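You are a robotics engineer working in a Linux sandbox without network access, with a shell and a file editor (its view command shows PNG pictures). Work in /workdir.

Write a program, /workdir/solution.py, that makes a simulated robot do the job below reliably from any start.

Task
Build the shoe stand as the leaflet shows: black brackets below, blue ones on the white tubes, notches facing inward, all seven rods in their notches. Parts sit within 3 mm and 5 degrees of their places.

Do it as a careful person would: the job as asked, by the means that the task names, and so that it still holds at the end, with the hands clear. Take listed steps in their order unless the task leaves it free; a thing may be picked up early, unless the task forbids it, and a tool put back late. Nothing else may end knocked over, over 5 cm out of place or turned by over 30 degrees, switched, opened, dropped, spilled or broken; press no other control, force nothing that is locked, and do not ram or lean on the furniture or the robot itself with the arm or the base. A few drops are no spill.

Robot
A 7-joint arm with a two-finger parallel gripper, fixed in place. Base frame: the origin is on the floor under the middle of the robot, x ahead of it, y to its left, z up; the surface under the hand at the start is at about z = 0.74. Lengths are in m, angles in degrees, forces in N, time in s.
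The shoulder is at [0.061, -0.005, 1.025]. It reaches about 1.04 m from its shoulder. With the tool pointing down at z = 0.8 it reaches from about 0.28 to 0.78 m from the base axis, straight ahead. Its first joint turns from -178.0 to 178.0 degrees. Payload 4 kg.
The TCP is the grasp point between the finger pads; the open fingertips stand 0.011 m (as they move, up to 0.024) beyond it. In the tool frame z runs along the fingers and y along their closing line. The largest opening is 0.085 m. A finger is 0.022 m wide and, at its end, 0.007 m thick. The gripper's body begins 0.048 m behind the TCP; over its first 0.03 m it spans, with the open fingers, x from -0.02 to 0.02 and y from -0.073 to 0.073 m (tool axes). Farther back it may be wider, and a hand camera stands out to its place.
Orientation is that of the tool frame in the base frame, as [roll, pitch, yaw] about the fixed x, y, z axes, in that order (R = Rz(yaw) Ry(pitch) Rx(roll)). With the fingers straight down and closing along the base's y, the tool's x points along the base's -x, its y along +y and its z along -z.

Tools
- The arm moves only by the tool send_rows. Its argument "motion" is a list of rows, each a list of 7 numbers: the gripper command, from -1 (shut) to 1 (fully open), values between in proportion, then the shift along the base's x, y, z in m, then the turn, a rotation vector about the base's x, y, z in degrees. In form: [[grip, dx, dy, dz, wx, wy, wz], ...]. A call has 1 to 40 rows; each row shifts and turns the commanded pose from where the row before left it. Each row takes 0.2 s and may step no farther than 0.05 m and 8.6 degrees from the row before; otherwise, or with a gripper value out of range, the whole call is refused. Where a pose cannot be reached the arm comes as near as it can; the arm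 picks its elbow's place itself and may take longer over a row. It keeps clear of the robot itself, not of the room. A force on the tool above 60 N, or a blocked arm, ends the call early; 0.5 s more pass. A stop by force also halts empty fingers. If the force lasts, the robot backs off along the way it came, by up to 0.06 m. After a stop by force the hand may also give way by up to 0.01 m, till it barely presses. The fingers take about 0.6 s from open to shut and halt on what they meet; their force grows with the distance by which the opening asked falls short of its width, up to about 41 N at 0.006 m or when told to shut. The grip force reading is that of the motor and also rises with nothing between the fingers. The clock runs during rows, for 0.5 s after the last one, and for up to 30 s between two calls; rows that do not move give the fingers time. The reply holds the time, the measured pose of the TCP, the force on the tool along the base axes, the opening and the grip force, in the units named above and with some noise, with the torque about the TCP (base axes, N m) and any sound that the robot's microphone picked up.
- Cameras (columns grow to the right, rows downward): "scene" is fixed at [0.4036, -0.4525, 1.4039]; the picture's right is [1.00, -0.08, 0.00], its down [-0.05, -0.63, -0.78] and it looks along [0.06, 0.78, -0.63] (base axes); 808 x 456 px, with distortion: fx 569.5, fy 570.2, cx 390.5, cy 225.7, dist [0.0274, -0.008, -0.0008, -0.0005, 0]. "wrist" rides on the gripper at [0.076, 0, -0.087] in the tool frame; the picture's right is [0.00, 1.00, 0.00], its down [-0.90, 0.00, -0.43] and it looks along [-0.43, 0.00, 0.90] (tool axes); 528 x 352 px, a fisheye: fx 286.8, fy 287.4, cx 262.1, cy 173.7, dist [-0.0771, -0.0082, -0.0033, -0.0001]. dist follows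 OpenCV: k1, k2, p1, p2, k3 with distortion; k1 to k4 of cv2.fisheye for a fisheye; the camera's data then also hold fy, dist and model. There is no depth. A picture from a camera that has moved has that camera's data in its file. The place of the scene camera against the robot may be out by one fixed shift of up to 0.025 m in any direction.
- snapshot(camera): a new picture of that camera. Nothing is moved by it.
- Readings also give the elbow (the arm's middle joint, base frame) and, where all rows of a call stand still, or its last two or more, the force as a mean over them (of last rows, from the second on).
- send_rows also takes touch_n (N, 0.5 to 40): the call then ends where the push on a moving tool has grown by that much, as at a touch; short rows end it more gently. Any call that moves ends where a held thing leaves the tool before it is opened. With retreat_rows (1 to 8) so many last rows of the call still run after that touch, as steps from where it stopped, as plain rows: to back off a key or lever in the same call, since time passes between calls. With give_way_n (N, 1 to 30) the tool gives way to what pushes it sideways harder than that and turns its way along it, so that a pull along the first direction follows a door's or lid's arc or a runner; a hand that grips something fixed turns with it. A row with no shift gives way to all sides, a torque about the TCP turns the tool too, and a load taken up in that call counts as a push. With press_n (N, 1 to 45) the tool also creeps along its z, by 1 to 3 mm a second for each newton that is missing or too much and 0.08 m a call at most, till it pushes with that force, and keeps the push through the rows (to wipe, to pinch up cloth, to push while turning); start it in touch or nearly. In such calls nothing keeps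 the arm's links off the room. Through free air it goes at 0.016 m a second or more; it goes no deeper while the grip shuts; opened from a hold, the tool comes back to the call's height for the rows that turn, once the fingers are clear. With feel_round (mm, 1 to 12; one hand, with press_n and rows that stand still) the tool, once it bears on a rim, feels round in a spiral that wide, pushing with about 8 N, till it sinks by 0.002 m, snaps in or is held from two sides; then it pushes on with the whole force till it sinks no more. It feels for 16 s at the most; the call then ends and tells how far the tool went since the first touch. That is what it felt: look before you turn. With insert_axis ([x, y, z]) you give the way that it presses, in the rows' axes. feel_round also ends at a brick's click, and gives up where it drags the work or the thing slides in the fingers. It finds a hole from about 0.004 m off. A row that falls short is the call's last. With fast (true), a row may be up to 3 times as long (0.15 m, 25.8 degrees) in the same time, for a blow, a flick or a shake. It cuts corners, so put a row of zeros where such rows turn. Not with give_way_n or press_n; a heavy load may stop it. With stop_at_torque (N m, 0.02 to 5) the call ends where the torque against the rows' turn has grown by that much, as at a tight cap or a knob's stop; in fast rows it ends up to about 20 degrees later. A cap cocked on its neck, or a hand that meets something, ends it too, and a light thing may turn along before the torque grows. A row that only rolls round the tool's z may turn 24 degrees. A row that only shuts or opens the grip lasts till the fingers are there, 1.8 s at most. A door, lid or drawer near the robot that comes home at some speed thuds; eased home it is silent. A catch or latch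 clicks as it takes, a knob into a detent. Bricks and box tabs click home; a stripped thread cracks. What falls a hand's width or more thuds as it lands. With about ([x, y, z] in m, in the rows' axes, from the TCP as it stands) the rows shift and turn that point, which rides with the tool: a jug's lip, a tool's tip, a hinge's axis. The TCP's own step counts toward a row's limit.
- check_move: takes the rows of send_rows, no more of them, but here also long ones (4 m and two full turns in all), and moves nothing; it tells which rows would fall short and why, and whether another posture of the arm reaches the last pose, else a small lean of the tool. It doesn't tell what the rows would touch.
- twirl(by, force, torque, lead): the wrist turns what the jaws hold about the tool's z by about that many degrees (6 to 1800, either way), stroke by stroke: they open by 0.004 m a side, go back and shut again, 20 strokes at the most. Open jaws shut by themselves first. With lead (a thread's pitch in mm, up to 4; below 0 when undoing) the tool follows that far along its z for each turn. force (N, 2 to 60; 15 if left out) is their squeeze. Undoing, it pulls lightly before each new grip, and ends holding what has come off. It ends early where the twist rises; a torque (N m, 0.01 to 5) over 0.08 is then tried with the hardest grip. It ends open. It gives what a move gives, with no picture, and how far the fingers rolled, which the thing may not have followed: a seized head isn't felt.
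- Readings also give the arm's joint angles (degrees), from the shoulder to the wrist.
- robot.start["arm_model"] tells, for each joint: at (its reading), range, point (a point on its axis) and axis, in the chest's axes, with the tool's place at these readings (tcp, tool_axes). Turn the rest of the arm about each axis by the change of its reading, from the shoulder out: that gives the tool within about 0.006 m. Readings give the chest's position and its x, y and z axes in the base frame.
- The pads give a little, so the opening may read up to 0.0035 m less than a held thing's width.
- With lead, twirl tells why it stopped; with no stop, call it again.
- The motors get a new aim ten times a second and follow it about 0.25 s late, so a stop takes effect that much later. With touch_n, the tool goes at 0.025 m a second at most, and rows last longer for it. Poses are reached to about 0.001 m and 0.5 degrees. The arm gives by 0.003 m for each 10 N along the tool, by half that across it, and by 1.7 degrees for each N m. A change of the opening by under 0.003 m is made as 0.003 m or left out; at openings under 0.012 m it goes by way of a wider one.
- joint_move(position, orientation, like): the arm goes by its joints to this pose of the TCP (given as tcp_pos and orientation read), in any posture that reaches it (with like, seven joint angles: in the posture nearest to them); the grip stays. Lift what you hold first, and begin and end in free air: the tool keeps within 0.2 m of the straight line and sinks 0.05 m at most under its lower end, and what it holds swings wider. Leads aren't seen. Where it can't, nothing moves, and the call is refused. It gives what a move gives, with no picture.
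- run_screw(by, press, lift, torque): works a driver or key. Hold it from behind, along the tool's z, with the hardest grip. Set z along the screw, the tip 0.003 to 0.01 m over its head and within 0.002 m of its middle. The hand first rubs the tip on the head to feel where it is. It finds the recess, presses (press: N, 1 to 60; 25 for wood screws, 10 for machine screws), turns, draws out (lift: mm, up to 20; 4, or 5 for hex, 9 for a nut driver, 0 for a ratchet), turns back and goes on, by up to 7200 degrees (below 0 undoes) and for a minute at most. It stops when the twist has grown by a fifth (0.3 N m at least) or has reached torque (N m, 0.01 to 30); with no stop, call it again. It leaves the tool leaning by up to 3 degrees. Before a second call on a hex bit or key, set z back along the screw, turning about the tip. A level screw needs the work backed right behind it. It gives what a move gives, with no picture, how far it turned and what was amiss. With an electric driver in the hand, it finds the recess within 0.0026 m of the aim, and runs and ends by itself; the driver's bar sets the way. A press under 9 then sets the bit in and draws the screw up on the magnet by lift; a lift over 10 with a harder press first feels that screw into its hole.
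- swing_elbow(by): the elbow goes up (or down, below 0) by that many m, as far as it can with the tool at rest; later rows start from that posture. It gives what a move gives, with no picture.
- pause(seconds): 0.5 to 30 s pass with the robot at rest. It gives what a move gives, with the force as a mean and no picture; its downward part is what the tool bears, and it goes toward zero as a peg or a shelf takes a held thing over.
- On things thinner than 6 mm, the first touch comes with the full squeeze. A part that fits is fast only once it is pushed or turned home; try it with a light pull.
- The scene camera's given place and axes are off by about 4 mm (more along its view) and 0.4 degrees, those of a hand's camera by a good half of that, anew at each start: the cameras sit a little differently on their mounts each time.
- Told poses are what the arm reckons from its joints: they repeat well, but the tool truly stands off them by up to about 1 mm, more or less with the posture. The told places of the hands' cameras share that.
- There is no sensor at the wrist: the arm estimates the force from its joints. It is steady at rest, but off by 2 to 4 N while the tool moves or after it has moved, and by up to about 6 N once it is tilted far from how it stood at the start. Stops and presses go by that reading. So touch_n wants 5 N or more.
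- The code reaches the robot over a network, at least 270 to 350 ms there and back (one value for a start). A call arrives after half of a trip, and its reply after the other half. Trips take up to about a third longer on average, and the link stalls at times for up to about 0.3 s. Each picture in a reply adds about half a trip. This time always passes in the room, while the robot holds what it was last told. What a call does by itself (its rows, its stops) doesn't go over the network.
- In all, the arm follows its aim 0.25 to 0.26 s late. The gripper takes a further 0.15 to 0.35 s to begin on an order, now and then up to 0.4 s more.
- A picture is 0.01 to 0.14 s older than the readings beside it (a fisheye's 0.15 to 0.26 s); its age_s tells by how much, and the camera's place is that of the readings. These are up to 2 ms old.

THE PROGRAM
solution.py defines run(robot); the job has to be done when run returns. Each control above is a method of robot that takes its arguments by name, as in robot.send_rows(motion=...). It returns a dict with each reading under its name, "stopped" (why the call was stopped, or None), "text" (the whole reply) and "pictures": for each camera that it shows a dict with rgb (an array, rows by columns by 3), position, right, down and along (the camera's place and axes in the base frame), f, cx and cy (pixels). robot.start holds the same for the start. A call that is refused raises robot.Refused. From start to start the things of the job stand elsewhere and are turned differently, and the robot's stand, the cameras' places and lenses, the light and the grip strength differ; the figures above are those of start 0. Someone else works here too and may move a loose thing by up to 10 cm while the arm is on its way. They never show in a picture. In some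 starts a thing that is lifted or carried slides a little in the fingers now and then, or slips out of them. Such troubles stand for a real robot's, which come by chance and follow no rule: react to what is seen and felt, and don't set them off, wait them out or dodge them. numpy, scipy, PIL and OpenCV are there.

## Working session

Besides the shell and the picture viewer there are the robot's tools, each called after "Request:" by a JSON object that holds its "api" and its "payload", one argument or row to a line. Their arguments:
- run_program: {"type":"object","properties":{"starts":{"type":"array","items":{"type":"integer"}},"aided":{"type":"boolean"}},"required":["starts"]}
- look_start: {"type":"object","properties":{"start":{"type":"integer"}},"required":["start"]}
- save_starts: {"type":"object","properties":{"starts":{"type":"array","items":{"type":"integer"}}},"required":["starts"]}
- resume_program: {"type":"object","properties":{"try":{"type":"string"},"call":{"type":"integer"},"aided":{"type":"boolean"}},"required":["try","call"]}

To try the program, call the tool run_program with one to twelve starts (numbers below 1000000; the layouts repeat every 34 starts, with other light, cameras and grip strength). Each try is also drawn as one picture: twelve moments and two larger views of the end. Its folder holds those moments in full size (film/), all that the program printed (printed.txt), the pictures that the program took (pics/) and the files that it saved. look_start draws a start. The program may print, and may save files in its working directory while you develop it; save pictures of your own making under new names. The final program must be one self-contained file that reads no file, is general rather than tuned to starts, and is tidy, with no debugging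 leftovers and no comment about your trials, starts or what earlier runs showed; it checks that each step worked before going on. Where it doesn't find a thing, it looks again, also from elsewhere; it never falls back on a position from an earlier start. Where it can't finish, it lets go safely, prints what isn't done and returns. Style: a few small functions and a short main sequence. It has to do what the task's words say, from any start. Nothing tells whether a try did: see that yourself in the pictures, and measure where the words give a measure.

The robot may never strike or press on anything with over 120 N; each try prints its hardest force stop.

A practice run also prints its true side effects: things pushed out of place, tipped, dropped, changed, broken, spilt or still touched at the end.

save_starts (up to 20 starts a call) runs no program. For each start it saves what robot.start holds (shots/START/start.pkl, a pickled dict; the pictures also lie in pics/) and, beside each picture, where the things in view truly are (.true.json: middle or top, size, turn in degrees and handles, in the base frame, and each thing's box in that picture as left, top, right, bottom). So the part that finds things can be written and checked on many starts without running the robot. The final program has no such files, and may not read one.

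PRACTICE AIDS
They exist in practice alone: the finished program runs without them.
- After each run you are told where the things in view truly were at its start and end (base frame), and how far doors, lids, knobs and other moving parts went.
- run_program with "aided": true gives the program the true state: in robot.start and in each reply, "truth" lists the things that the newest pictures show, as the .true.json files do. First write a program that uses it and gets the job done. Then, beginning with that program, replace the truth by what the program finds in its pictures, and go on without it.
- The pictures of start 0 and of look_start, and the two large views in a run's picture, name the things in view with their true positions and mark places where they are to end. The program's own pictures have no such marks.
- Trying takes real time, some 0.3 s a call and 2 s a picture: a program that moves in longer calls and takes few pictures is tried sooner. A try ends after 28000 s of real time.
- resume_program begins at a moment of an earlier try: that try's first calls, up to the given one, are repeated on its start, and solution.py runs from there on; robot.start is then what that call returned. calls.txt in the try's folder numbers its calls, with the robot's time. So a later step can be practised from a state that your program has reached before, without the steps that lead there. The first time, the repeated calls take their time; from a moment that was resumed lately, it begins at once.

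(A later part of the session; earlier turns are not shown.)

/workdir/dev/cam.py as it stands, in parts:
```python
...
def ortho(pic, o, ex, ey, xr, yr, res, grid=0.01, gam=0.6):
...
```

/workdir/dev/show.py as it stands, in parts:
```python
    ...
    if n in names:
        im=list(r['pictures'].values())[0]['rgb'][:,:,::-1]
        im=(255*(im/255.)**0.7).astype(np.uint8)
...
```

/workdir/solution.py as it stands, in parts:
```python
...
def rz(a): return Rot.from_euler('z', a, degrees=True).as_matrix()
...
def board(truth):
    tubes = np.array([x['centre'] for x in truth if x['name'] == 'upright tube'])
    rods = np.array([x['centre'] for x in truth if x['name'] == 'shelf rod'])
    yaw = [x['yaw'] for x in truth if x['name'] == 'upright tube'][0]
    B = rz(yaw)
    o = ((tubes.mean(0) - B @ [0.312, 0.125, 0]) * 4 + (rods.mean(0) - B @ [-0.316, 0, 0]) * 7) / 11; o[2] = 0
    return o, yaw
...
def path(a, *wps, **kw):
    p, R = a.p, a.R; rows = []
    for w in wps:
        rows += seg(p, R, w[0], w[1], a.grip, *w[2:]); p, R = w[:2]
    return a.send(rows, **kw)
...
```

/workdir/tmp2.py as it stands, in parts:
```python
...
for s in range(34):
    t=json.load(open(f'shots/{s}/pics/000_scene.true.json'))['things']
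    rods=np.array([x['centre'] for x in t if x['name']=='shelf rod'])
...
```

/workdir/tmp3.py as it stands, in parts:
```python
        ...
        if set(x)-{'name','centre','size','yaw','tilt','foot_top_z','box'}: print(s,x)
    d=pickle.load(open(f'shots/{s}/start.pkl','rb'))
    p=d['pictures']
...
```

Request:
{"api": "run_program", "payload": {
  "starts": [1,2,5,6,7,10],
  "aided": true
}}

```text
start 1: the program ran to its end; ended at 324 s after 183 calls; force stops 0; side effects: none; picture: runs/007_start1/film.png
truly, at the start (base frame, m): lower bracket middle [0.395, -0.203, 0.774], turned -90.0 degrees; lower bracket middle [0.395, -0.259, 0.774], turned 90.0 degrees; shelf rod middle [0.44, 0.245, 0.762], turned 0.0 degrees; shelf rod middle [0.44, 0.277, 0.762], turned 0.0 degrees; shelf rod middle [0.44, 0.309, 0.762], turned 0.0 degrees; upright tube middle [0.565, -0.203, 0.821], turned -90.0 degrees; upright tube middle [0.565, -0.259, 0.821], turned -90.0 degrees; upright tube middle [0.565, -0.315, 0.821], turned -90.0 degrees; upright tube middle [0.565, -0.371, 0.821], turned -90.0 degrees; upper bracket middle [0.395, -0.315, 0.774], turned -90.0 degrees; upper bracket middle [0.376, -0.418, 0.774], turned 82.0 degrees; shelf rod middle [0.44, 0.341, 0.762], turned 0.0 degrees; shelf rod middle [0.44, 0.373, 0.762], turned 0.0 degrees; shelf rod middle [0.44, 0.405, 0.762], turned 0.0 degrees; shelf rod middle [0.44, 0.437, 0.762], turned 0.0 degrees; base pan middle [0.475, 0.025, 0.76], turned -90.0 degrees
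truly, at the end (base frame, m): lower bracket middle [0.474, 0.17, 0.778], turned -90.0 degrees; lower bracket middle [0.475, -0.12, 0.778], turned 90.0 degrees; shelf rod middle [0.526, 0.026, 0.786], turned 90.0 degrees; shelf rod middle [0.475, 0.026, 0.786], turned 90.0 degrees; shelf rod middle [0.423, 0.026, 0.786], turned 90.0 degrees; upright tube middle [0.564, 0.171, 0.855], turned -90.0 degrees; upright tube middle [0.384, 0.17, 0.855], turned -90.0 degrees; upright tube middle [0.384, -0.12, 0.855], turned -90.0 degrees; upright tube middle [0.564, -0.12, 0.855], turned -90.0 degrees; upper bracket middle [0.475, 0.171, 0.932], turned -90.0 degrees; upper bracket middle [0.474, -0.12, 0.932], turned 90.0 degrees; shelf rod middle [0.535, 0.024, 0.94], turned 90.0 degrees; shelf rod middle [0.495, 0.026, 0.94], turned 90.0 degrees; shelf rod middle [0.455, 0.024, 0.94], turned 90.0 degrees; shelf rod middle [0.415, 0.026, 0.94], turned 90.0 degrees; base pan middle [0.475, 0.025, 0.76], turned -90.0 degrees
ce on the tool changed by as much as was asked; the commanded pose now lies on the row's line, as far along as the tool got ["stopped in row 11: the force on the tool changed by as much as was asked; the commanded pose now lies on the row's line, as far along as the tool got"]
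  r3_done    t255.3 [1.0, 95.0, 940.0] -180.0 0 tool [-24.   0.  78.] w 0.0236
  r4_pre     t260.4 [-348.0, 0.0, 762.0] 90.0 0 tool [-23.  -0.  78.] w 0.0236
  r4_shut    t264.1 [-348.0, 0.0, 762.0] 90.0 0 tool [-0.  0. 14.] w 0.0122
  r4_above   t271.6 [-1.0, 55.0, 975.0] -180.0 0 tool [-1. -1. 14.] w 0.0122
down       t275.2 p[0.4954, 0.0215, 0.9526] F[-1.6, 0.0, 0.9] T[-0.27, -0.28, 0.02] w0.0122 g33.0 stopped in row 11: the force on the tool changed by as much as was asked; the commanded pose now lies on the row's line, as far along as the tool got ["stopped in row 11: the force on the tool changed by as much as was asked; the commanded pose now lies on the row's line, as far along as the tool got"]
  r4_done    t278.1 [-1.0, 55.0, 940.0] -180.0 0 tool [-23.  -0.  79.] w 0.0236
  r5_pre     t283.3 [-380.0, 0.0, 762.0] 90.0 0 tool [-22.  -0.  79.] w 0.0236
  r5_shut    t287.0 [-380.0, 0.0, 762.0] 90.0 0 tool [-1.  0. 13.] w 0.0118
  r5_above   t294.3 [1.0, 15.0, 975.0] -180.0 0 tool [-0.  0. 12.] w 0.0118
down       t297.9 p[0.4556, 0.0207, 0.9518] F[-0.6, -0.8, 0.3] T[-0.21, -0.21, 0.24] w0.0118 g32.6 stopped in row 11: the force on the tool changed by as much as was asked; the commanded pose now lies on the row's line, as far along as the tool got ["stopped in row 11: the force on the tool changed by as much as was asked; the commanded pose now lies on the row's line, as far along as the tool got"]
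  r5_done    t300.6 [1.0, 15.0, 940.0] -180.0 0 tool [-24.  -0.  79.] w 0.0236
  r6_pre     t305.8 [-412.0, 0.0, 762.0] 90.0 0 tool [-25.  -0.  77.] w 0.0236
  r6_shut    t309.6 [-412.0, 0.0, 762.0] 90.0 0 tool [ 1.  0. 14.] w 0.0122
  r6_above   t316.8 [-2.0, -24.0, 975.0] -180.0 1 tool [ 1.  0. 14.] w 0.0122
down       t320.5 p[0.4156, 0.0209, 0.9523] F[-1.6, 0.4, 1.7] T[-0.26, -0.27, 0.02] w0.0122 g32.4 stopped in row 11: the force on the tool changed by as much as was asked; the commanded pose now lies on the row's line, as far along as the tool got ["stopped in row 11: the force on the tool changed by as much as was asked; the commanded pose now lies on the row's line, as far along as the tool got"]
  r6_done    t323.2 [-1.0, -25.0, 940.0] -180.0 0 tool [-23.  -0.  79.] w 0.0236

start 2: the program ran to its end; ended at 343 s after 183 calls; force stops 0; side effects: none; picture: runs/007_start2/film.png
truly, at the start (base frame, m): lower bracket middle [0.494, 0.206, 0.774], turned -45.0 degrees; lower bracket middle [0.533, 0.167, 0.774], turned 135.0 degrees; shelf rod middle [0.209, 0.555, 0.762], turned 45.0 degrees; shelf rod middle [0.186, 0.578, 0.762], turned 45.0 degrees; shelf rod middle [0.163, 0.6, 0.762], turned 45.0 degrees; upright tube middle [0.614, 0.327, 0.821], turned -45.0 degrees; upright tube middle [0.653, 0.287, 0.821], turned -45.0 degrees; upright tube middle [0.693, 0.247, 0.821], turned -45.0 degrees; upright tube middle [0.733, 0.208, 0.821], turned -45.0 degrees; upper bracket middle [0.573, 0.127, 0.774], turned -45.0 degrees; upper bracket middle [0.637, 0.09, 0.774], turned -55.0 degrees; shelf rod middle [0.141, 0.623, 0.762], turned 45.0 degrees; shelf rod middle [0.118, 0.646, 0.762], turned 45.0 degrees; shelf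 rod middle [0.095, 0.668, 0.762], turned 45.0 degrees; shelf rod middle [0.073, 0.691, 0.762], turned 45.0 degrees; shoe stand kit board middle [0.364, 0.4, 0.755], turned -45.0 degrees
truly, at the end (base frame, m): lower bracket middle [0.286, 0.527, 0.778], turned -45.0 degrees; lower bracket middle [0.491, 0.321, 0.778], turned 135.0 degrees; shelf rod middle [0.425, 0.461, 0.786], turned 135.0 degrees; shelf rod middle [0.389, 0.425, 0.786], turned 135.0 degrees; shelf rod middle [0.352, 0.389, 0.786], turned 135.0 degrees; upright tube middle [0.35, 0.591, 0.855], turned -46.0 degrees; upright tube middle [0.222, 0.463, 0.855], turned -45.0 degrees; upright tube middle [0.428, 0.258, 0.855], turned -45.0 degrees; upright tube middle [0.555, 0.385, 0.855], turned -45.0 degrees; upper bracket middle [0.491, 0.321, 0.932], turned 135.0 degrees; upper bracket middle [0.286, 0.527, 0.932], turned -45.0 degrees; shelf rod middle [0.431, 0.468, 0.94], turned 135.0 degrees; shelf rod middle [0.403, 0.439, 0.94], turned 135.0 degrees; shelf rod middle [0.375, 0.41, 0.94], turned 135.0 degrees; shelf rod middle [0.346, 0.382, 0.94], turned 135.0 degrees; base pan middle [0.389, 0.424, 0.76], turned -45.0 degrees
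 force on the tool changed by as much as was asked; the commanded pose now lies on the row's line, as far along as the tool got ["stopped in row 11: the force on the tool changed by as much as was asked; the commanded pose now lies on the row's line, as far along as the tool got"]
  r3_done    t271.2 [-1.0, 96.0, 940.0] -180.0 0 tool [-23.   0.  80.] w 0.0237
  r4_pre     t276.4 [-348.0, 0.0, 762.0] 90.0 0 tool [-24.  -0.  79.] w 0.0237
  r4_shut    t280.5 [-348.0, -1.0, 762.0] 90.0 0 tool [-1.  0. 13.] w 0.0115
  r4_above   t287.9 [-0.0, 55.0, 975.0] -180.0 0 tool [ 0. -0. 13.] w 0.0115
down       t291.9 p[0.4063, 0.4356, 0.952] F[0.5, 0.1, 2.7] T[0.01, 0.04, -0.19] w0.0115 g23.8 stopped in row 11: the force on the tool changed by as much as was asked; the commanded pose now lies on the row's line, as far along as the tool got ["stopped in row 11: the force on the tool changed by as much as was asked; the commanded pose now lies on the row's line, as far along as the tool got"]
  r4_done    t295.0 [-0.0, 55.0, 940.0] -180.0 0 tool [-23.   1.  79.] w 0.0237
  r5_pre     t300.2 [-380.0, -1.0, 762.0] 90.0 0 tool [-24.  -1.  78.] w 0.0237
  r5_shut    t304.2 [-379.0, 0.0, 762.0] 90.0 0 tool [-1.  0. 13.] w 0.0122
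  r5_above   t311.3 [0.0, 15.0, 974.0] -180.0 0 tool [-1.  0. 13.] w 0.0122
down       t315.2 p[0.3783, 0.4079, 0.9524] F[0.2, 0.7, 1.9] T[-0.13, -0.07, -0.32] w0.0122 g23.7 stopped in row 11: the force on the tool changed by as much as was asked; the commanded pose now lies on the row's line, as far along as the tool got ["stopped in row 11: the force on the tool changed by as much as was asked; the commanded pose now lies on the row's line, as far along as the tool got"]
  r5_done    t318.2 [0.0, 15.0, 940.0] -180.0 0 tool [-24.   0.  79.] w 0.0237
  r6_pre     t323.3 [-412.0, 0.0, 762.0] 90.0 0 tool [-26.  -0.  79.] w 0.0237
  r6_shut    t327.2 [-412.0, 0.0, 762.0] 90.0 0 tool [ 1. -0. 12.] w 0.0115
  r6_above   t334.5 [-0.0, -25.0, 975.0] -180.0 0 tool [-0.  0. 13.] w 0.0115
down       t338.4 p[0.3508, 0.3797, 0.9519] F[1.2, 0.4, 2.6] T[-0.12, 0.1, 0.02] w0.0115 g23.1 stopped in row 11: the force on the tool changed by as much as was asked; the commanded pose now lies on the row's line, as far along as the tool got ["stopped in row 11: the force on the tool changed by as much as was asked; the commanded pose now lies on the row's line, as far along as the tool got"]
  r6_done    t341.5 [-0.0, -25.0, 940.0] -180.0 0 tool [-23.  -0.  79.] w 0.0237

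start 5: the program ran to its end; ended at 336 s after 183 calls; force stops 0; side effects: none; picture: runs/007_start5/film.png
truly, at the start (base frame, m): lower bracket middle [0.423, 0.277, 0.774], turned -45.0 degrees; lower bracket middle [0.462, 0.238, 0.774], turned 135.0 degrees; shelf rod middle [0.138, 0.626, 0.762], turned 45.0 degrees; shelf rod middle [0.115, 0.648, 0.762], turned 45.0 degrees; shelf rod middle [0.093, 0.671, 0.762], turned 45.0 degrees; upright tube middle [0.543, 0.397, 0.821], turned -45.0 degrees; upright tube middle [0.583, 0.358, 0.821], turned -45.0 degrees; upright tube middle [0.622, 0.318, 0.821], turned -45.0 degrees; upright tube middle [0.662, 0.279, 0.821], turned -45.0 degrees; upper bracket middle [0.502, 0.198, 0.774], turned -45.0 degrees; upper bracket middle [0.549, 0.124, 0.774], turned 121.0 degrees; shelf rod middle [0.07, 0.694, 0.762], turned 45.0 degrees; shelf rod middle [0.047, 0.716, 0.762], turned 45.0 degrees; shelf rod middle [0.025, 0.739, 0.762], turned 45.0 degrees; shelf rod middle [0.002, 0.762, 0.762], turned 45.0 degrees; shoe stand kit board middle [0.293, 0.47, 0.755], turned -45.0 degrees
truly, at the end (base frame, m): lower bracket middle [0.215, 0.597, 0.778], turned -45.0 degrees; lower bracket middle [0.421, 0.392, 0.778], turned 135.0 degrees; shelf rod middle [0.354, 0.531, 0.786], turned 135.0 degrees; shelf rod middle [0.318, 0.495, 0.786], turned 135.0 degrees; shelf rod middle [0.281, 0.458, 0.786], turned 135.0 degrees; upright tube middle [0.279, 0.661, 0.855], turned -45.0 degrees; upright tube middle [0.152, 0.533, 0.855], turned -45.0 degrees; upright tube middle [0.357, 0.328, 0.855], turned -44.0 degrees; upright tube middle [0.485, 0.455, 0.855], turned -45.0 degrees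; upper bracket middle [0.215, 0.597, 0.932], turned -45.0 degrees; upper bracket middle [0.421, 0.392, 0.932], turned 135.0 degrees; shelf rod middle [0.36, 0.538, 0.94], turned 135.0 degrees; shelf rod middle [0.332, 0.51, 0.94], turned 135.0 degrees; shelf rod middle [0.304, 0.481, 0.94], turned 135.0 degrees; shelf rod middle [0.275, 0.453, 0.94], turned 135.0 degrees; base pan middle [0.318, 0.494, 0.76], turned -45.0 degrees
.   1.  78.] w 0.0245
  r3_shut    t250.5 [-316.0, -1.0, 762.0] 90.0 0 tool [-0.  0. 13.] w 0.0121
  r3_above   t258.1 [-2.0, 94.0, 975.0] -180.0 1 tool [ 1. -1. 13.] w 0.0121
down       t261.9 p[0.3641, 0.5343, 0.9523] F[-0.8, -0.3, 0.9] T[0.25, -0.06, 0.01] w0.0121 g22.0 stopped in row 11: the force on the tool changed by as much as was asked; the commanded pose now lies on the row's line, as far along as the tool got ["stopped in row 11: the force on the tool changed by as much as was asked; the commanded pose now lies on the row's line, as far along as the tool got"]
  r3_done    t264.9 [-1.0, 95.0, 940.0] -180.0 0 tool [-23.   0.  80.] w 0.0236
  r4_pre     t269.9 [-348.0, -1.0, 762.0] 90.0 0 tool [-26.   1.  78.] w 0.0236
  r4_shut    t273.7 [-348.0, -1.0, 762.0] 90.0 0 tool [-0. -0. 12.] w 0.0116
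  r4_above   t281.3 [-0.0, 55.0, 976.0] -180.0 0 tool [ 1. -0. 12.] w 0.0116
down       t284.9 p[0.3364, 0.5071, 0.9513] F[0.0, -0.7, 6.8] T[-0.03, 0.01, 0.1] w0.0116 g22.4  
  r4_done    t288.2 [-1.0, 55.0, 940.0] -180.0 0 tool [-22.  -0.  74.] w 0.0236
  r5_pre     t294.0 [-380.0, 0.0, 762.0] 90.0 0 tool [-24.   1.  79.] w 0.0236
  r5_shut    t298.0 [-380.0, 0.0, 762.0] 90.0 0 tool [ 1. -0. 14.] w 0.0121
  r5_above   t305.2 [-1.0, 16.0, 974.0] -180.0 0 tool [ 1. -0. 13.] w 0.0121
down       t308.7 p[0.3074, 0.4782, 0.9521] F[-0.3, 0.6, 1.4] T[-0.17, -0.02, -0.02] w0.0121 g21.8 stopped in row 10: the force on the tool changed by as much as was asked; the commanded pose now lies on the row's line, as far along as the tool got ["stopped in row 10: the force on the tool changed by as much as was asked; the commanded pose now lies on the row's line, as far along as the tool got"]
  r5_done    t311.6 [-1.0, 16.0, 940.0] -180.0 0 tool [-23.   2.  78.] w 0.0236
  r6_pre     t316.8 [-412.0, 0.0, 762.0] 90.0 0 tool [-24.  -2.  78.] w 0.0236
  r6_shut    t320.6 [-413.0, -1.0, 762.0] 90.0 0 tool [-1. -0. 13.] w 0.0121
  r6_above   t327.9 [-1.0, -25.0, 974.0] -180.0 0 tool [ 0. -0. 13.] w 0.0121
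down       t331.6 p[0.2792, 0.4508, 0.9524] F[-0.3, 0.1, 1.8] T[0.16, 0.05, 0.12] w0.0121 g22.0 stopped in row 11: the force on the tool changed by as much as was asked; the commanded pose now lies on the row's line, as far along as the tool got ["stopped in row 11: the force on the tool changed by as much as was asked; the commanded pose now lies on the row's line, as far along as the tool got"]
  r6_done    t334.6 [-1.0, -25.0, 940.0] -180.0 0 tool [-23.  -0.  79.] w 0.0236

start 6: the program ran to its end; ended at 202 s after 120 calls; force stops 0; side effects: none; picture: runs/007_start6/film.png
truly, at the start (base frame, m): lower bracket middle [0.342, 0.24, 0.774], turned -144.0 degrees; lower bracket middle [0.498, 0.202, 0.774], turned 135.0 degrees; shelf rod middle [0.173, 0.59, 0.762], turned 45.0 degrees; shelf rod middle [0.151, 0.613, 0.762], turned 45.0 degrees; shelf rod middle [0.128, 0.636, 0.762], turned 45.0 degrees; upright tube middle [0.578, 0.362, 0.821], turned -45.0 degrees; upright tube middle [0.618, 0.322, 0.821], turned -45.0 degrees; upright tube middle [0.658, 0.283, 0.821], turned -45.0 degrees; upright tube middle [0.697, 0.243, 0.821], turned -45.0 degrees; upper bracket middle [0.537, 0.163, 0.774], turned -45.0 degrees; upper bracket middle [0.628, 0.126, 0.771], turned -14.0 degrees; shelf rod middle [0.105, 0.658, 0.762], turned 45.0 degrees; shelf rod middle [0.083, 0.681, 0.762], turned 45.0 degrees; shelf rod middle [0.06, 0.704, 0.762], turned 45.0 degrees; shelf rod middle [0.037, 0.726, 0.762], turned 45.0 degrees; shoe stand kit board middle [0.329, 0.435, 0.755], turned -45.0 degrees
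truly, at the end (base frame, m): lower bracket middle [0.251, 0.562, 0.778], turned -45.0 degrees; lower bracket middle [0.456, 0.357, 0.778], turned 135.0 degrees; shelf rod middle [0.389, 0.497, 0.786], turned 135.0 degrees; shelf rod middle [0.354, 0.46, 0.786], turned 135.0 degrees; shelf rod middle [0.318, 0.423, 0.786], turned 135.0 degrees; upright tube middle [0.315, 0.626, 0.855], turned -45.0 degrees; upright tube middle [0.187, 0.498, 0.855], turned -46.0 degrees; upright tube middle [0.393, 0.293, 0.855], turned -45.0 degrees; upright tube middle [0.52, 0.421, 0.855], turned -45.0 degrees; upper bracket middle [0.539, 0.164, 0.774], turned -46.0 degrees; upper bracket middle [0.628, 0.126, 0.771], turned -14.0 degrees; shelf rod middle [0.105, 0.658, 0.762], turned 45.0 degrees; shelf rod middle [0.083, 0.681, 0.762], turned 45.0 degrees; shelf rod middle [0.06, 0.704, 0.762], turned 45.0 degrees; shelf rod middle [0.037, 0.726, 0.762], turned 45.0 degrees; base pan middle [0.354, 0.46, 0.76], turned -45.0 degrees
ool [-20.  -0.  56.] w 0.0131
  t1_above   t143.3 [-145.0, -54.0, 900.0] -1.0 0 tool [-20.  -0.  56.] w 0.0131
down       t147.3 p[0.1868, 0.4994, 0.9148] F[-1.8, -0.8, 0.0] T[-0.05, -0.31, 0.03] w0.0131 g33.5 stopped in row 13: the force on the tool changed by as much as was asked; the commanded pose now lies on the row's line, as far along as the tool got ["stopped in row 13: the force on the tool changed by as much as was asked; the commanded pose now lies on the row's line, as far along as the tool got"]
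  t1_done    t151.2 [-145.0, -56.0, 855.0] -1.0 0 tool [-44.   0. 123.] w 0.0295
  t2_pre     t155.5 [340.0, 125.0, 821.0] 0.0 0 tool [-44.   1. 121.] w 0.0295
  t2_shut    t159.1 [340.0, 125.0, 821.0] 0.0 0 tool [-20.  -0.  57.] w 0.0131
  t2_above   t163.8 [145.0, -56.0, 899.0] 0.0 0 tool [-20.  -1.  57.] w 0.0131
down       t167.8 p[0.3929, 0.2936, 0.9154] F[-4.2, -0.4, -1.1] T[0.04, -0.58, -0.13] w0.0131 g33.6 stopped in row 13: the force on the tool changed by as much as was asked; the commanded pose now lies on the row's line, as far along as the tool got ["stopped in row 13: the force on the tool changed by as much as was asked; the commanded pose now lies on the row's line, as far along as the tool got"]
  t2_done    t170.5 [145.0, -56.0, 855.0] 0.0 0 tool [-46.  -1. 122.] w 0.0295
  t3_pre     t173.8 [396.0, 125.0, 821.0] 0.0 0 tool [-45.  -0. 122.] w 0.0295
  t3_shut    t177.4 [395.0, 125.0, 821.0] 0.0 0 tool [-20.  -0.  57.] w 0.0131
  t3_above   t182.1 [146.0, 125.0, 900.0] 0.0 0 tool [-20.   0.  56.] w 0.0131
down       t186.2 p[0.5198, 0.4211, 0.9151] F[-1.5, -1.0, -1.9] T[0.11, -0.31, 0.05] w0.0131 g33.7 stopped in row 13: the force on the tool changed by as much as was asked; the commanded pose now lies on the row's line, as far along as the tool got ["stopped in row 13: the force on the tool changed by as much as was asked; the commanded pose now lies on the row's line, as far along as the tool got"]
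  t3_done    t188.9 [145.0, 125.0, 855.0] 0.0 0 tool [-44.   0. 122.] w 0.0295
plan upper bracket 0.4
  u0_pre     t192.9 [339.0, -45.0, 774.0] 0.0 0 tool [-28.  -0.  76.] w 0.0337
  u0_shut    t196.5 [339.0, -45.0, 774.0] 0.0 0 tool [-4.  1. 12.] w 0.0209
LIFT       t198.7 p[0.5373, 0.1631, 0.9136] F[-1.5, -0.1, -2.4] T[0.04, -0.35, -0.07] w0.0 g27.2 stopped in row 6: the held thing left the tool; the commanded pose is now the measured one ['stopped in row 6: the held thing left the tool; the commanded pose is now the measured one']
LOST

start 7: the program ran to its end; ended at 349 s after 183 calls; force stops 0; side effects: none; picture: runs/007_start7/film.png
truly, at the start (base frame, m): lower bracket middle [0.529, 0.1, 0.774], turned -45.0 degrees; lower bracket middle [0.569, 0.061, 0.774], turned 135.0 degrees; shelf rod middle [0.244, 0.449, 0.762], turned 45.0 degrees; shelf rod middle [0.221, 0.472, 0.762], turned 45.0 degrees; shelf rod middle [0.199, 0.494, 0.762], turned 45.0 degrees; upright tube middle [0.649, 0.221, 0.821], turned -45.0 degrees; upright tube middle [0.689, 0.181, 0.821], turned -45.0 degrees; upright tube middle [0.728, 0.141, 0.821], turned -45.0 degrees; upright tube middle [0.768, 0.102, 0.821], turned -45.0 degrees; upper bracket middle [0.608, 0.021, 0.774], turned -45.0 degrees; upper bracket middle [0.673, -0.025, 0.774], turned -42.0 degrees; shelf rod middle [0.176, 0.517, 0.762], turned 45.0 degrees; shelf rod middle [0.153, 0.54, 0.762], turned 45.0 degrees; shelf rod middle [0.131, 0.562, 0.762], turned 45.0 degrees; shelf rod middle [0.108, 0.585, 0.762], turned 45.0 degrees; base pan middle [0.424, 0.318, 0.76], turned -45.0 degrees
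truly, at the end (base frame, m): lower bracket middle [0.322, 0.421, 0.778], turned -45.0 degrees; lower bracket middle [0.527, 0.216, 0.778], turned 135.0 degrees; shelf rod middle [0.461, 0.354, 0.786], turned 135.0 degrees; shelf rod middle [0.425, 0.319, 0.786], turned 135.0 degrees; shelf rod middle [0.388, 0.282, 0.786], turned 135.0 degrees; upright tube middle [0.386, 0.485, 0.855], turned -45.0 degrees; upright tube middle [0.258, 0.358, 0.855], turned -45.0 degrees; upright tube middle [0.463, 0.152, 0.855], turned -57.0 degrees; upright tube middle [0.591, 0.279, 0.855], turned -45.0 degrees; upper bracket middle [0.322, 0.421, 0.932], turned -45.0 degrees; upper bracket middle [0.527, 0.216, 0.932], turned 135.0 degrees; shelf rod middle [0.467, 0.361, 0.94], turned 135.0 degrees; shelf rod middle [0.438, 0.333, 0.94], turned 135.0 degrees; shelf rod middle [0.41, 0.305, 0.94], turned 135.0 degrees; shelf rod middle [0.382, 0.277, 0.94], turned 135.0 degrees; base pan middle [0.424, 0.318, 0.76], turned -45.0 degrees
s asked; the commanded pose now lies on the row's line, as far along as the tool got ["stopped in row 11: the force on the tool changed by as much as was asked; the commanded pose now lies on the row's line, as far along as the tool got"]
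  r3_done    t277.5 [0.0, 95.0, 940.0] -180.0 0 tool [-24.   1.  80.] w 0.0245
  r4_pre     t282.5 [-349.0, 0.0, 762.0] 90.0 0 tool [-25.  -0.  79.] w 0.0245
  r4_shut    t286.4 [-347.0, 0.0, 762.0] 90.0 0 tool [ 1.  1. 13.] w 0.0116
  r4_above   t294.0 [-1.0, 54.0, 975.0] -180.0 0 tool [ 1. -0. 12.] w 0.0116
down       t297.7 p[0.4419, 0.3291, 0.9516] F[-0.1, -1.0, 1.3] T[0.28, 0.04, 0.03] w0.0116 g34.9 stopped in row 10: the force on the tool changed by as much as was asked; the commanded pose now lies on the row's line, as far along as the tool got ["stopped in row 10: the force on the tool changed by as much as was asked; the commanded pose now lies on the row's line, as far along as the tool got"]
  r4_done    t300.7 [0.0, 54.0, 940.0] -180.0 0 tool [-24.  -1.  79.] w 0.0245
  r5_pre     t305.8 [-380.0, 0.0, 762.0] 90.0 0 tool [-24.   0.  77.] w 0.0245
  r5_shut    t309.9 [-380.0, -1.0, 762.0] 90.0 0 tool [-1.  0. 13.] w 0.0119
  r5_above   t317.2 [1.0, 16.0, 974.0] -180.0 0 tool [-1. -0. 13.] w 0.0119
down       t321.1 p[0.4129, 0.302, 0.9523] F[-0.6, 0.4, 1.2] T[-0.14, -0.09, -0.03] w0.0119 g34.7 stopped in row 11: the force on the tool changed by as much as was asked; the commanded pose now lies on the row's line, as far along as the tool got ["stopped in row 11: the force on the tool changed by as much as was asked; the commanded pose now lies on the row's line, as far along as the tool got"]
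  r5_done    t323.8 [-1.0, 16.0, 940.0] -180.0 0 tool [-24.   1.  79.] w 0.0245
  r6_pre     t329.0 [-412.0, 0.0, 762.0] 90.0 0 tool [-24.   0.  78.] w 0.0245
  r6_shut    t333.1 [-411.0, 0.0, 762.0] 90.0 2 tool [-1.  0. 13.] w 0.0119
  r6_above   t340.6 [1.0, -24.0, 974.0] -180.0 2 tool [-1.  0. 13.] w 0.0119
SLID r6 [ 1.4  0.2 -0.3] 2 [0.967, 0.981]
down       t344.5 p[0.3844, 0.2742, 0.9522] F[-0.3, 0.1, 0.0] T[0.08, -0.03, 0.07] w0.0119 g34.9 stopped in row 11: the force on the tool changed by as much as was asked; the commanded pose now lies on the row's line, as far along as the tool got ["stopped in row 11: the force on the tool changed by as much as was asked; the commanded pose now lies on the row's line, as far along as the tool got"]
  r6_done    t347.4 [-1.0, -24.0, 940.0] -180.0 0 tool [-24.   1.  78.] w 0.0245

start 10: the program ran to its end; ended at 349 s after 183 calls; force stops 0; side effects: none; picture: runs/007_start10/film.png
truly, at the start (base frame, m): lower bracket middle [0.395, -0.303, 0.774], turned -90.0 degrees; lower bracket middle [0.395, -0.359, 0.774], turned 90.0 degrees; shelf rod middle [0.44, 0.145, 0.762], turned 0.0 degrees; shelf rod middle [0.44, 0.177, 0.762], turned 0.0 degrees; shelf rod middle [0.44, 0.209, 0.762], turned 0.0 degrees; upright tube middle [0.565, -0.303, 0.821], turned -90.0 degrees; upright tube middle [0.565, -0.359, 0.821], turned -90.0 degrees; upright tube middle [0.565, -0.415, 0.821], turned -90.0 degrees; upright tube middle [0.565, -0.471, 0.821], turned -90.0 degrees; upper bracket middle [0.395, -0.415, 0.774], turned -90.0 degrees; upper bracket middle [0.436, -0.531, 0.771], turned -135.0 degrees; shelf rod middle [0.44, 0.241, 0.762], turned 0.0 degrees; shelf rod middle [0.44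, 0.273, 0.762], turned 0.0 degrees; shelf rod middle [0.44, 0.305, 0.762], turned 0.0 degrees; shelf rod middle [0.44, 0.337, 0.762], turned 0.0 degrees; shoe stand kit board middle [0.44, -0.075, 0.755], turned -90.0 degrees
truly, at the end (base frame, m): lower bracket middle [0.475, 0.07, 0.778], turned -90.0 degrees; lower bracket middle [0.476, -0.22, 0.778], turned 90.0 degrees; shelf rod middle [0.527, -0.076, 0.786], turned 90.0 degrees; shelf rod middle [0.475, -0.075, 0.786], turned 90.0 degrees; shelf rod middle [0.424, -0.075, 0.786], turned 90.0 degrees; upright tube middle [0.565, 0.07, 0.855], turned -90.0 degrees; upright tube middle [0.385, 0.071, 0.855], turned -90.0 degrees; upright tube middle [0.386, -0.221, 0.855], turned -90.0 degrees; upright tube middle [0.566, -0.221, 0.855], turned -90.0 degrees; upper bracket middle [0.475, 0.07, 0.932], turned -90.0 degrees; upper bracket middle [0.475, -0.22, 0.932], turned 90.0 degrees; shelf rod middle [0.536, -0.075, 0.94], turned 90.0 degrees; shelf rod middle [0.495, -0.075, 0.94], turned 90.0 degrees; shelf rod middle [0.456, -0.076, 0.94], turned 90.0 degrees; shelf rod middle [0.415, -0.075, 0.94], turned 90.0 degrees; base pan middle [0.475, -0.075, 0.76], turned -90.0 degrees
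 the tool changed by as much as was asked; the commanded pose now lies on the row's line, as far along as the tool got ["stopped in row 11: the force on the tool changed by as much as was asked; the commanded pose now lies on the row's line, as far along as the tool got"]
  r3_done    t274.8 [-0.0, 96.0, 940.0] -180.0 0 tool [-24.   0.  79.] w 0.0236
  r4_pre     t280.5 [-348.0, 0.0, 762.0] 90.0 0 tool [-24.  -1.  78.] w 0.0236
  r4_shut    t284.5 [-348.0, 0.0, 762.0] 90.0 0 tool [ 0.  0. 13.] w 0.0116
  r4_above   t292.5 [-0.0, 55.0, 974.0] -180.0 0 tool [-0. -0. 13.] w 0.0116
down       t296.1 p[0.4957, -0.0793, 0.9517] F[-0.1, 0.2, -0.7] T[-0.05, -0.04, 0.07] w0.0116 g27.9 stopped in row 10: the force on the tool changed by as much as was asked; the commanded pose now lies on the row's line, as far along as the tool got ["stopped in row 10: the force on the tool changed by as much as was asked; the commanded pose now lies on the row's line, as far along as the tool got"]
  r4_done    t299.0 [-0.0, 56.0, 940.0] -180.0 0 tool [-24.   1.  79.] w 0.0236
  r5_pre     t304.7 [-380.0, 0.0, 762.0] 90.0 0 tool [-25.   1.  78.] w 0.0236
  r5_shut    t308.6 [-379.0, 0.0, 762.0] 90.0 0 tool [ 0.  0. 13.] w 0.0116
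  r5_above   t316.5 [-1.0, 16.0, 975.0] -180.0 1 tool [ 0.  1. 12.] w 0.0116
down       t320.1 p[0.4563, -0.0794, 0.9517] F[1.1, -0.2, 0.1] T[0.01, 0.18, 0.19] w0.0116 g27.7 stopped in row 10: the force on the tool changed by as much as was asked; the commanded pose now lies on the row's line, as far along as the tool got ["stopped in row 10: the force on the tool changed by as much as was asked; the commanded pose now lies on the row's line, as far along as the tool got"]
  r5_done    t323.1 [-0.0, 16.0, 940.0] -180.0 0 tool [-23.   0.  79.] w 0.0236
  r6_pre     t328.8 [-412.0, 0.0, 762.0] 90.0 0 tool [-25.  -0.  78.] w 0.0236
  r6_shut    t332.6 [-412.0, 0.0, 762.0] 90.0 0 tool [-0.  0. 13.] w 0.0116
  r6_above   t340.7 [-0.0, -25.0, 976.0] -180.0 0 tool [-0.  0. 12.] w 0.0116
down       t344.5 p[0.4163, -0.0787, 0.9517] F[-0.3, -0.9, 1.1] T[-0.04, -0.1, -0.04] w0.0116 g27.7 stopped in row 11: the force on the tool changed by as much as was asked; the commanded pose now lies on the row's line, as far along as the tool got ["stopped in row 11: the force on the tool changed by as much as was asked; the commanded pose now lies on the row's line, as far along as the tool got"]
  r6_done    t347.4 [-0.0, -25.0, 940.0] -180.0 0 tool [-24.  -0.  79.] w 0.0236
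```

```bash
cd /workdir; grep -E "SLID|MOVED|LOST|BAD|LIFT|CARRY|plan" runs/00[789]*/printed.txt runs/01*/printed.txt | cut -c1-330
```

```text
runs/007_start1/printed.txt:plan lower bracket 0.4
runs/007_start1/printed.txt:plan lower bracket 0.35
runs/007_start1/printed.txt:plan upper bracket 0.4
runs/007_start1/printed.txt:plan upper bracket 0.4
runs/007_start10/printed.txt:plan lower bracket 0.35
runs/007_start10/printed.txt:plan lower bracket 0.4
runs/007_start10/printed.txt:plan upper bracket 0.4
runs/007_start10/printed.txt:plan upper bracket 0.4
runs/007_start10/printed.txt:SLID u1 [ 0.7 -0.2  0.3] 2 [0.944, 1.005]
runs/007_start2/printed.txt:plan lower bracket 0.4
runs/007_start2/printed.txt:plan lower bracket 0.4
runs/007_start2/printed.txt:plan upper bracket 0.4
runs/007_start2/printed.txt:plan upper bracket 0.4
runs/007_start5/printed.txt:plan lower bracket 0.35
runs/007_start5/printed.txt:plan lower bracket 0.35
runs/007_start5/printed.txt:plan upper bracket 0.4
runs/007_start5/printed.txt:plan upper bracket 0.4
runs/007_start6/printed.txt:plan lower bracket 0.4
runs/007_start6/printed.txt:plan lower bracket 0.38
runs/007_start6/printed.txt:plan upper bracket 0.4
runs/007_start6/printed.txt:LIFT       t198.7 p[0.5373, 0.1631, 0.9136] F[-1.5, -0.1, -2.4] T[0.04, -0.35, -0.07] w0.0 g27.2 stopped in row 6: the held thing left the tool; the commanded pose is now the measured one ['stopped in row 6: the held thing left the tool; the commanded pose is now the measured one']
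runs/007_start6/printed.txt:LOST
runs/007_start7/printed.txt:plan lower bracket 0.35
runs/007_start7/printed.txt:plan lower bracket 0.4
runs/007_start7/printed.txt:SLID r2 [0.7 0.1 0.6] 2 [0.814, 0.828]
runs/007_start7/printed.txt:plan upper bracket 0.4
runs/007_start7/printed.txt:plan upper bracket 0.4
runs/007_start7/printed.txt:SLID r6 [ 1.4  0.2 -0.3] 2 [0.967, 0.981]grep: runs/01*/printed.txt: No such file or directory
```

```bash
cd /workdir; cp solution.py dev/aided_v1.py
cat > tmp4.py <<'E'
import sys; sys.path.insert(0,'dev')
from cam import *; from base import board, rz; import pickle, json
ims=[]
for s in [0,1,2,5,7,9,10,12,14,16,17,18,21,22,24,31]:
    d=pickle.load(open(f'shots/{s}/start.pkl','rb')); t=json.load(open(f'shots/{s}/pics/000_scene.true.json'))['things']
    o,yaw=board(t); B=rz(yaw)
    im=ortho(d['pictures']['scene'],o+[0,0,.74],B[:,0],B[:,1],(-.62,.7),(-.3,.5),0.003,grid=0.1,gam=1); cv2.putText(im,str(s),(5,20),0,.7,(0,0,255),2); ims.append(im[:266,:440])
cv2.imwrite('v/a.png',np.vstack([np.hstack(ims[i:i+4]) for i in range(0,16,4)]))
E
python3 tmp4.py
```

```text
(no output)
```

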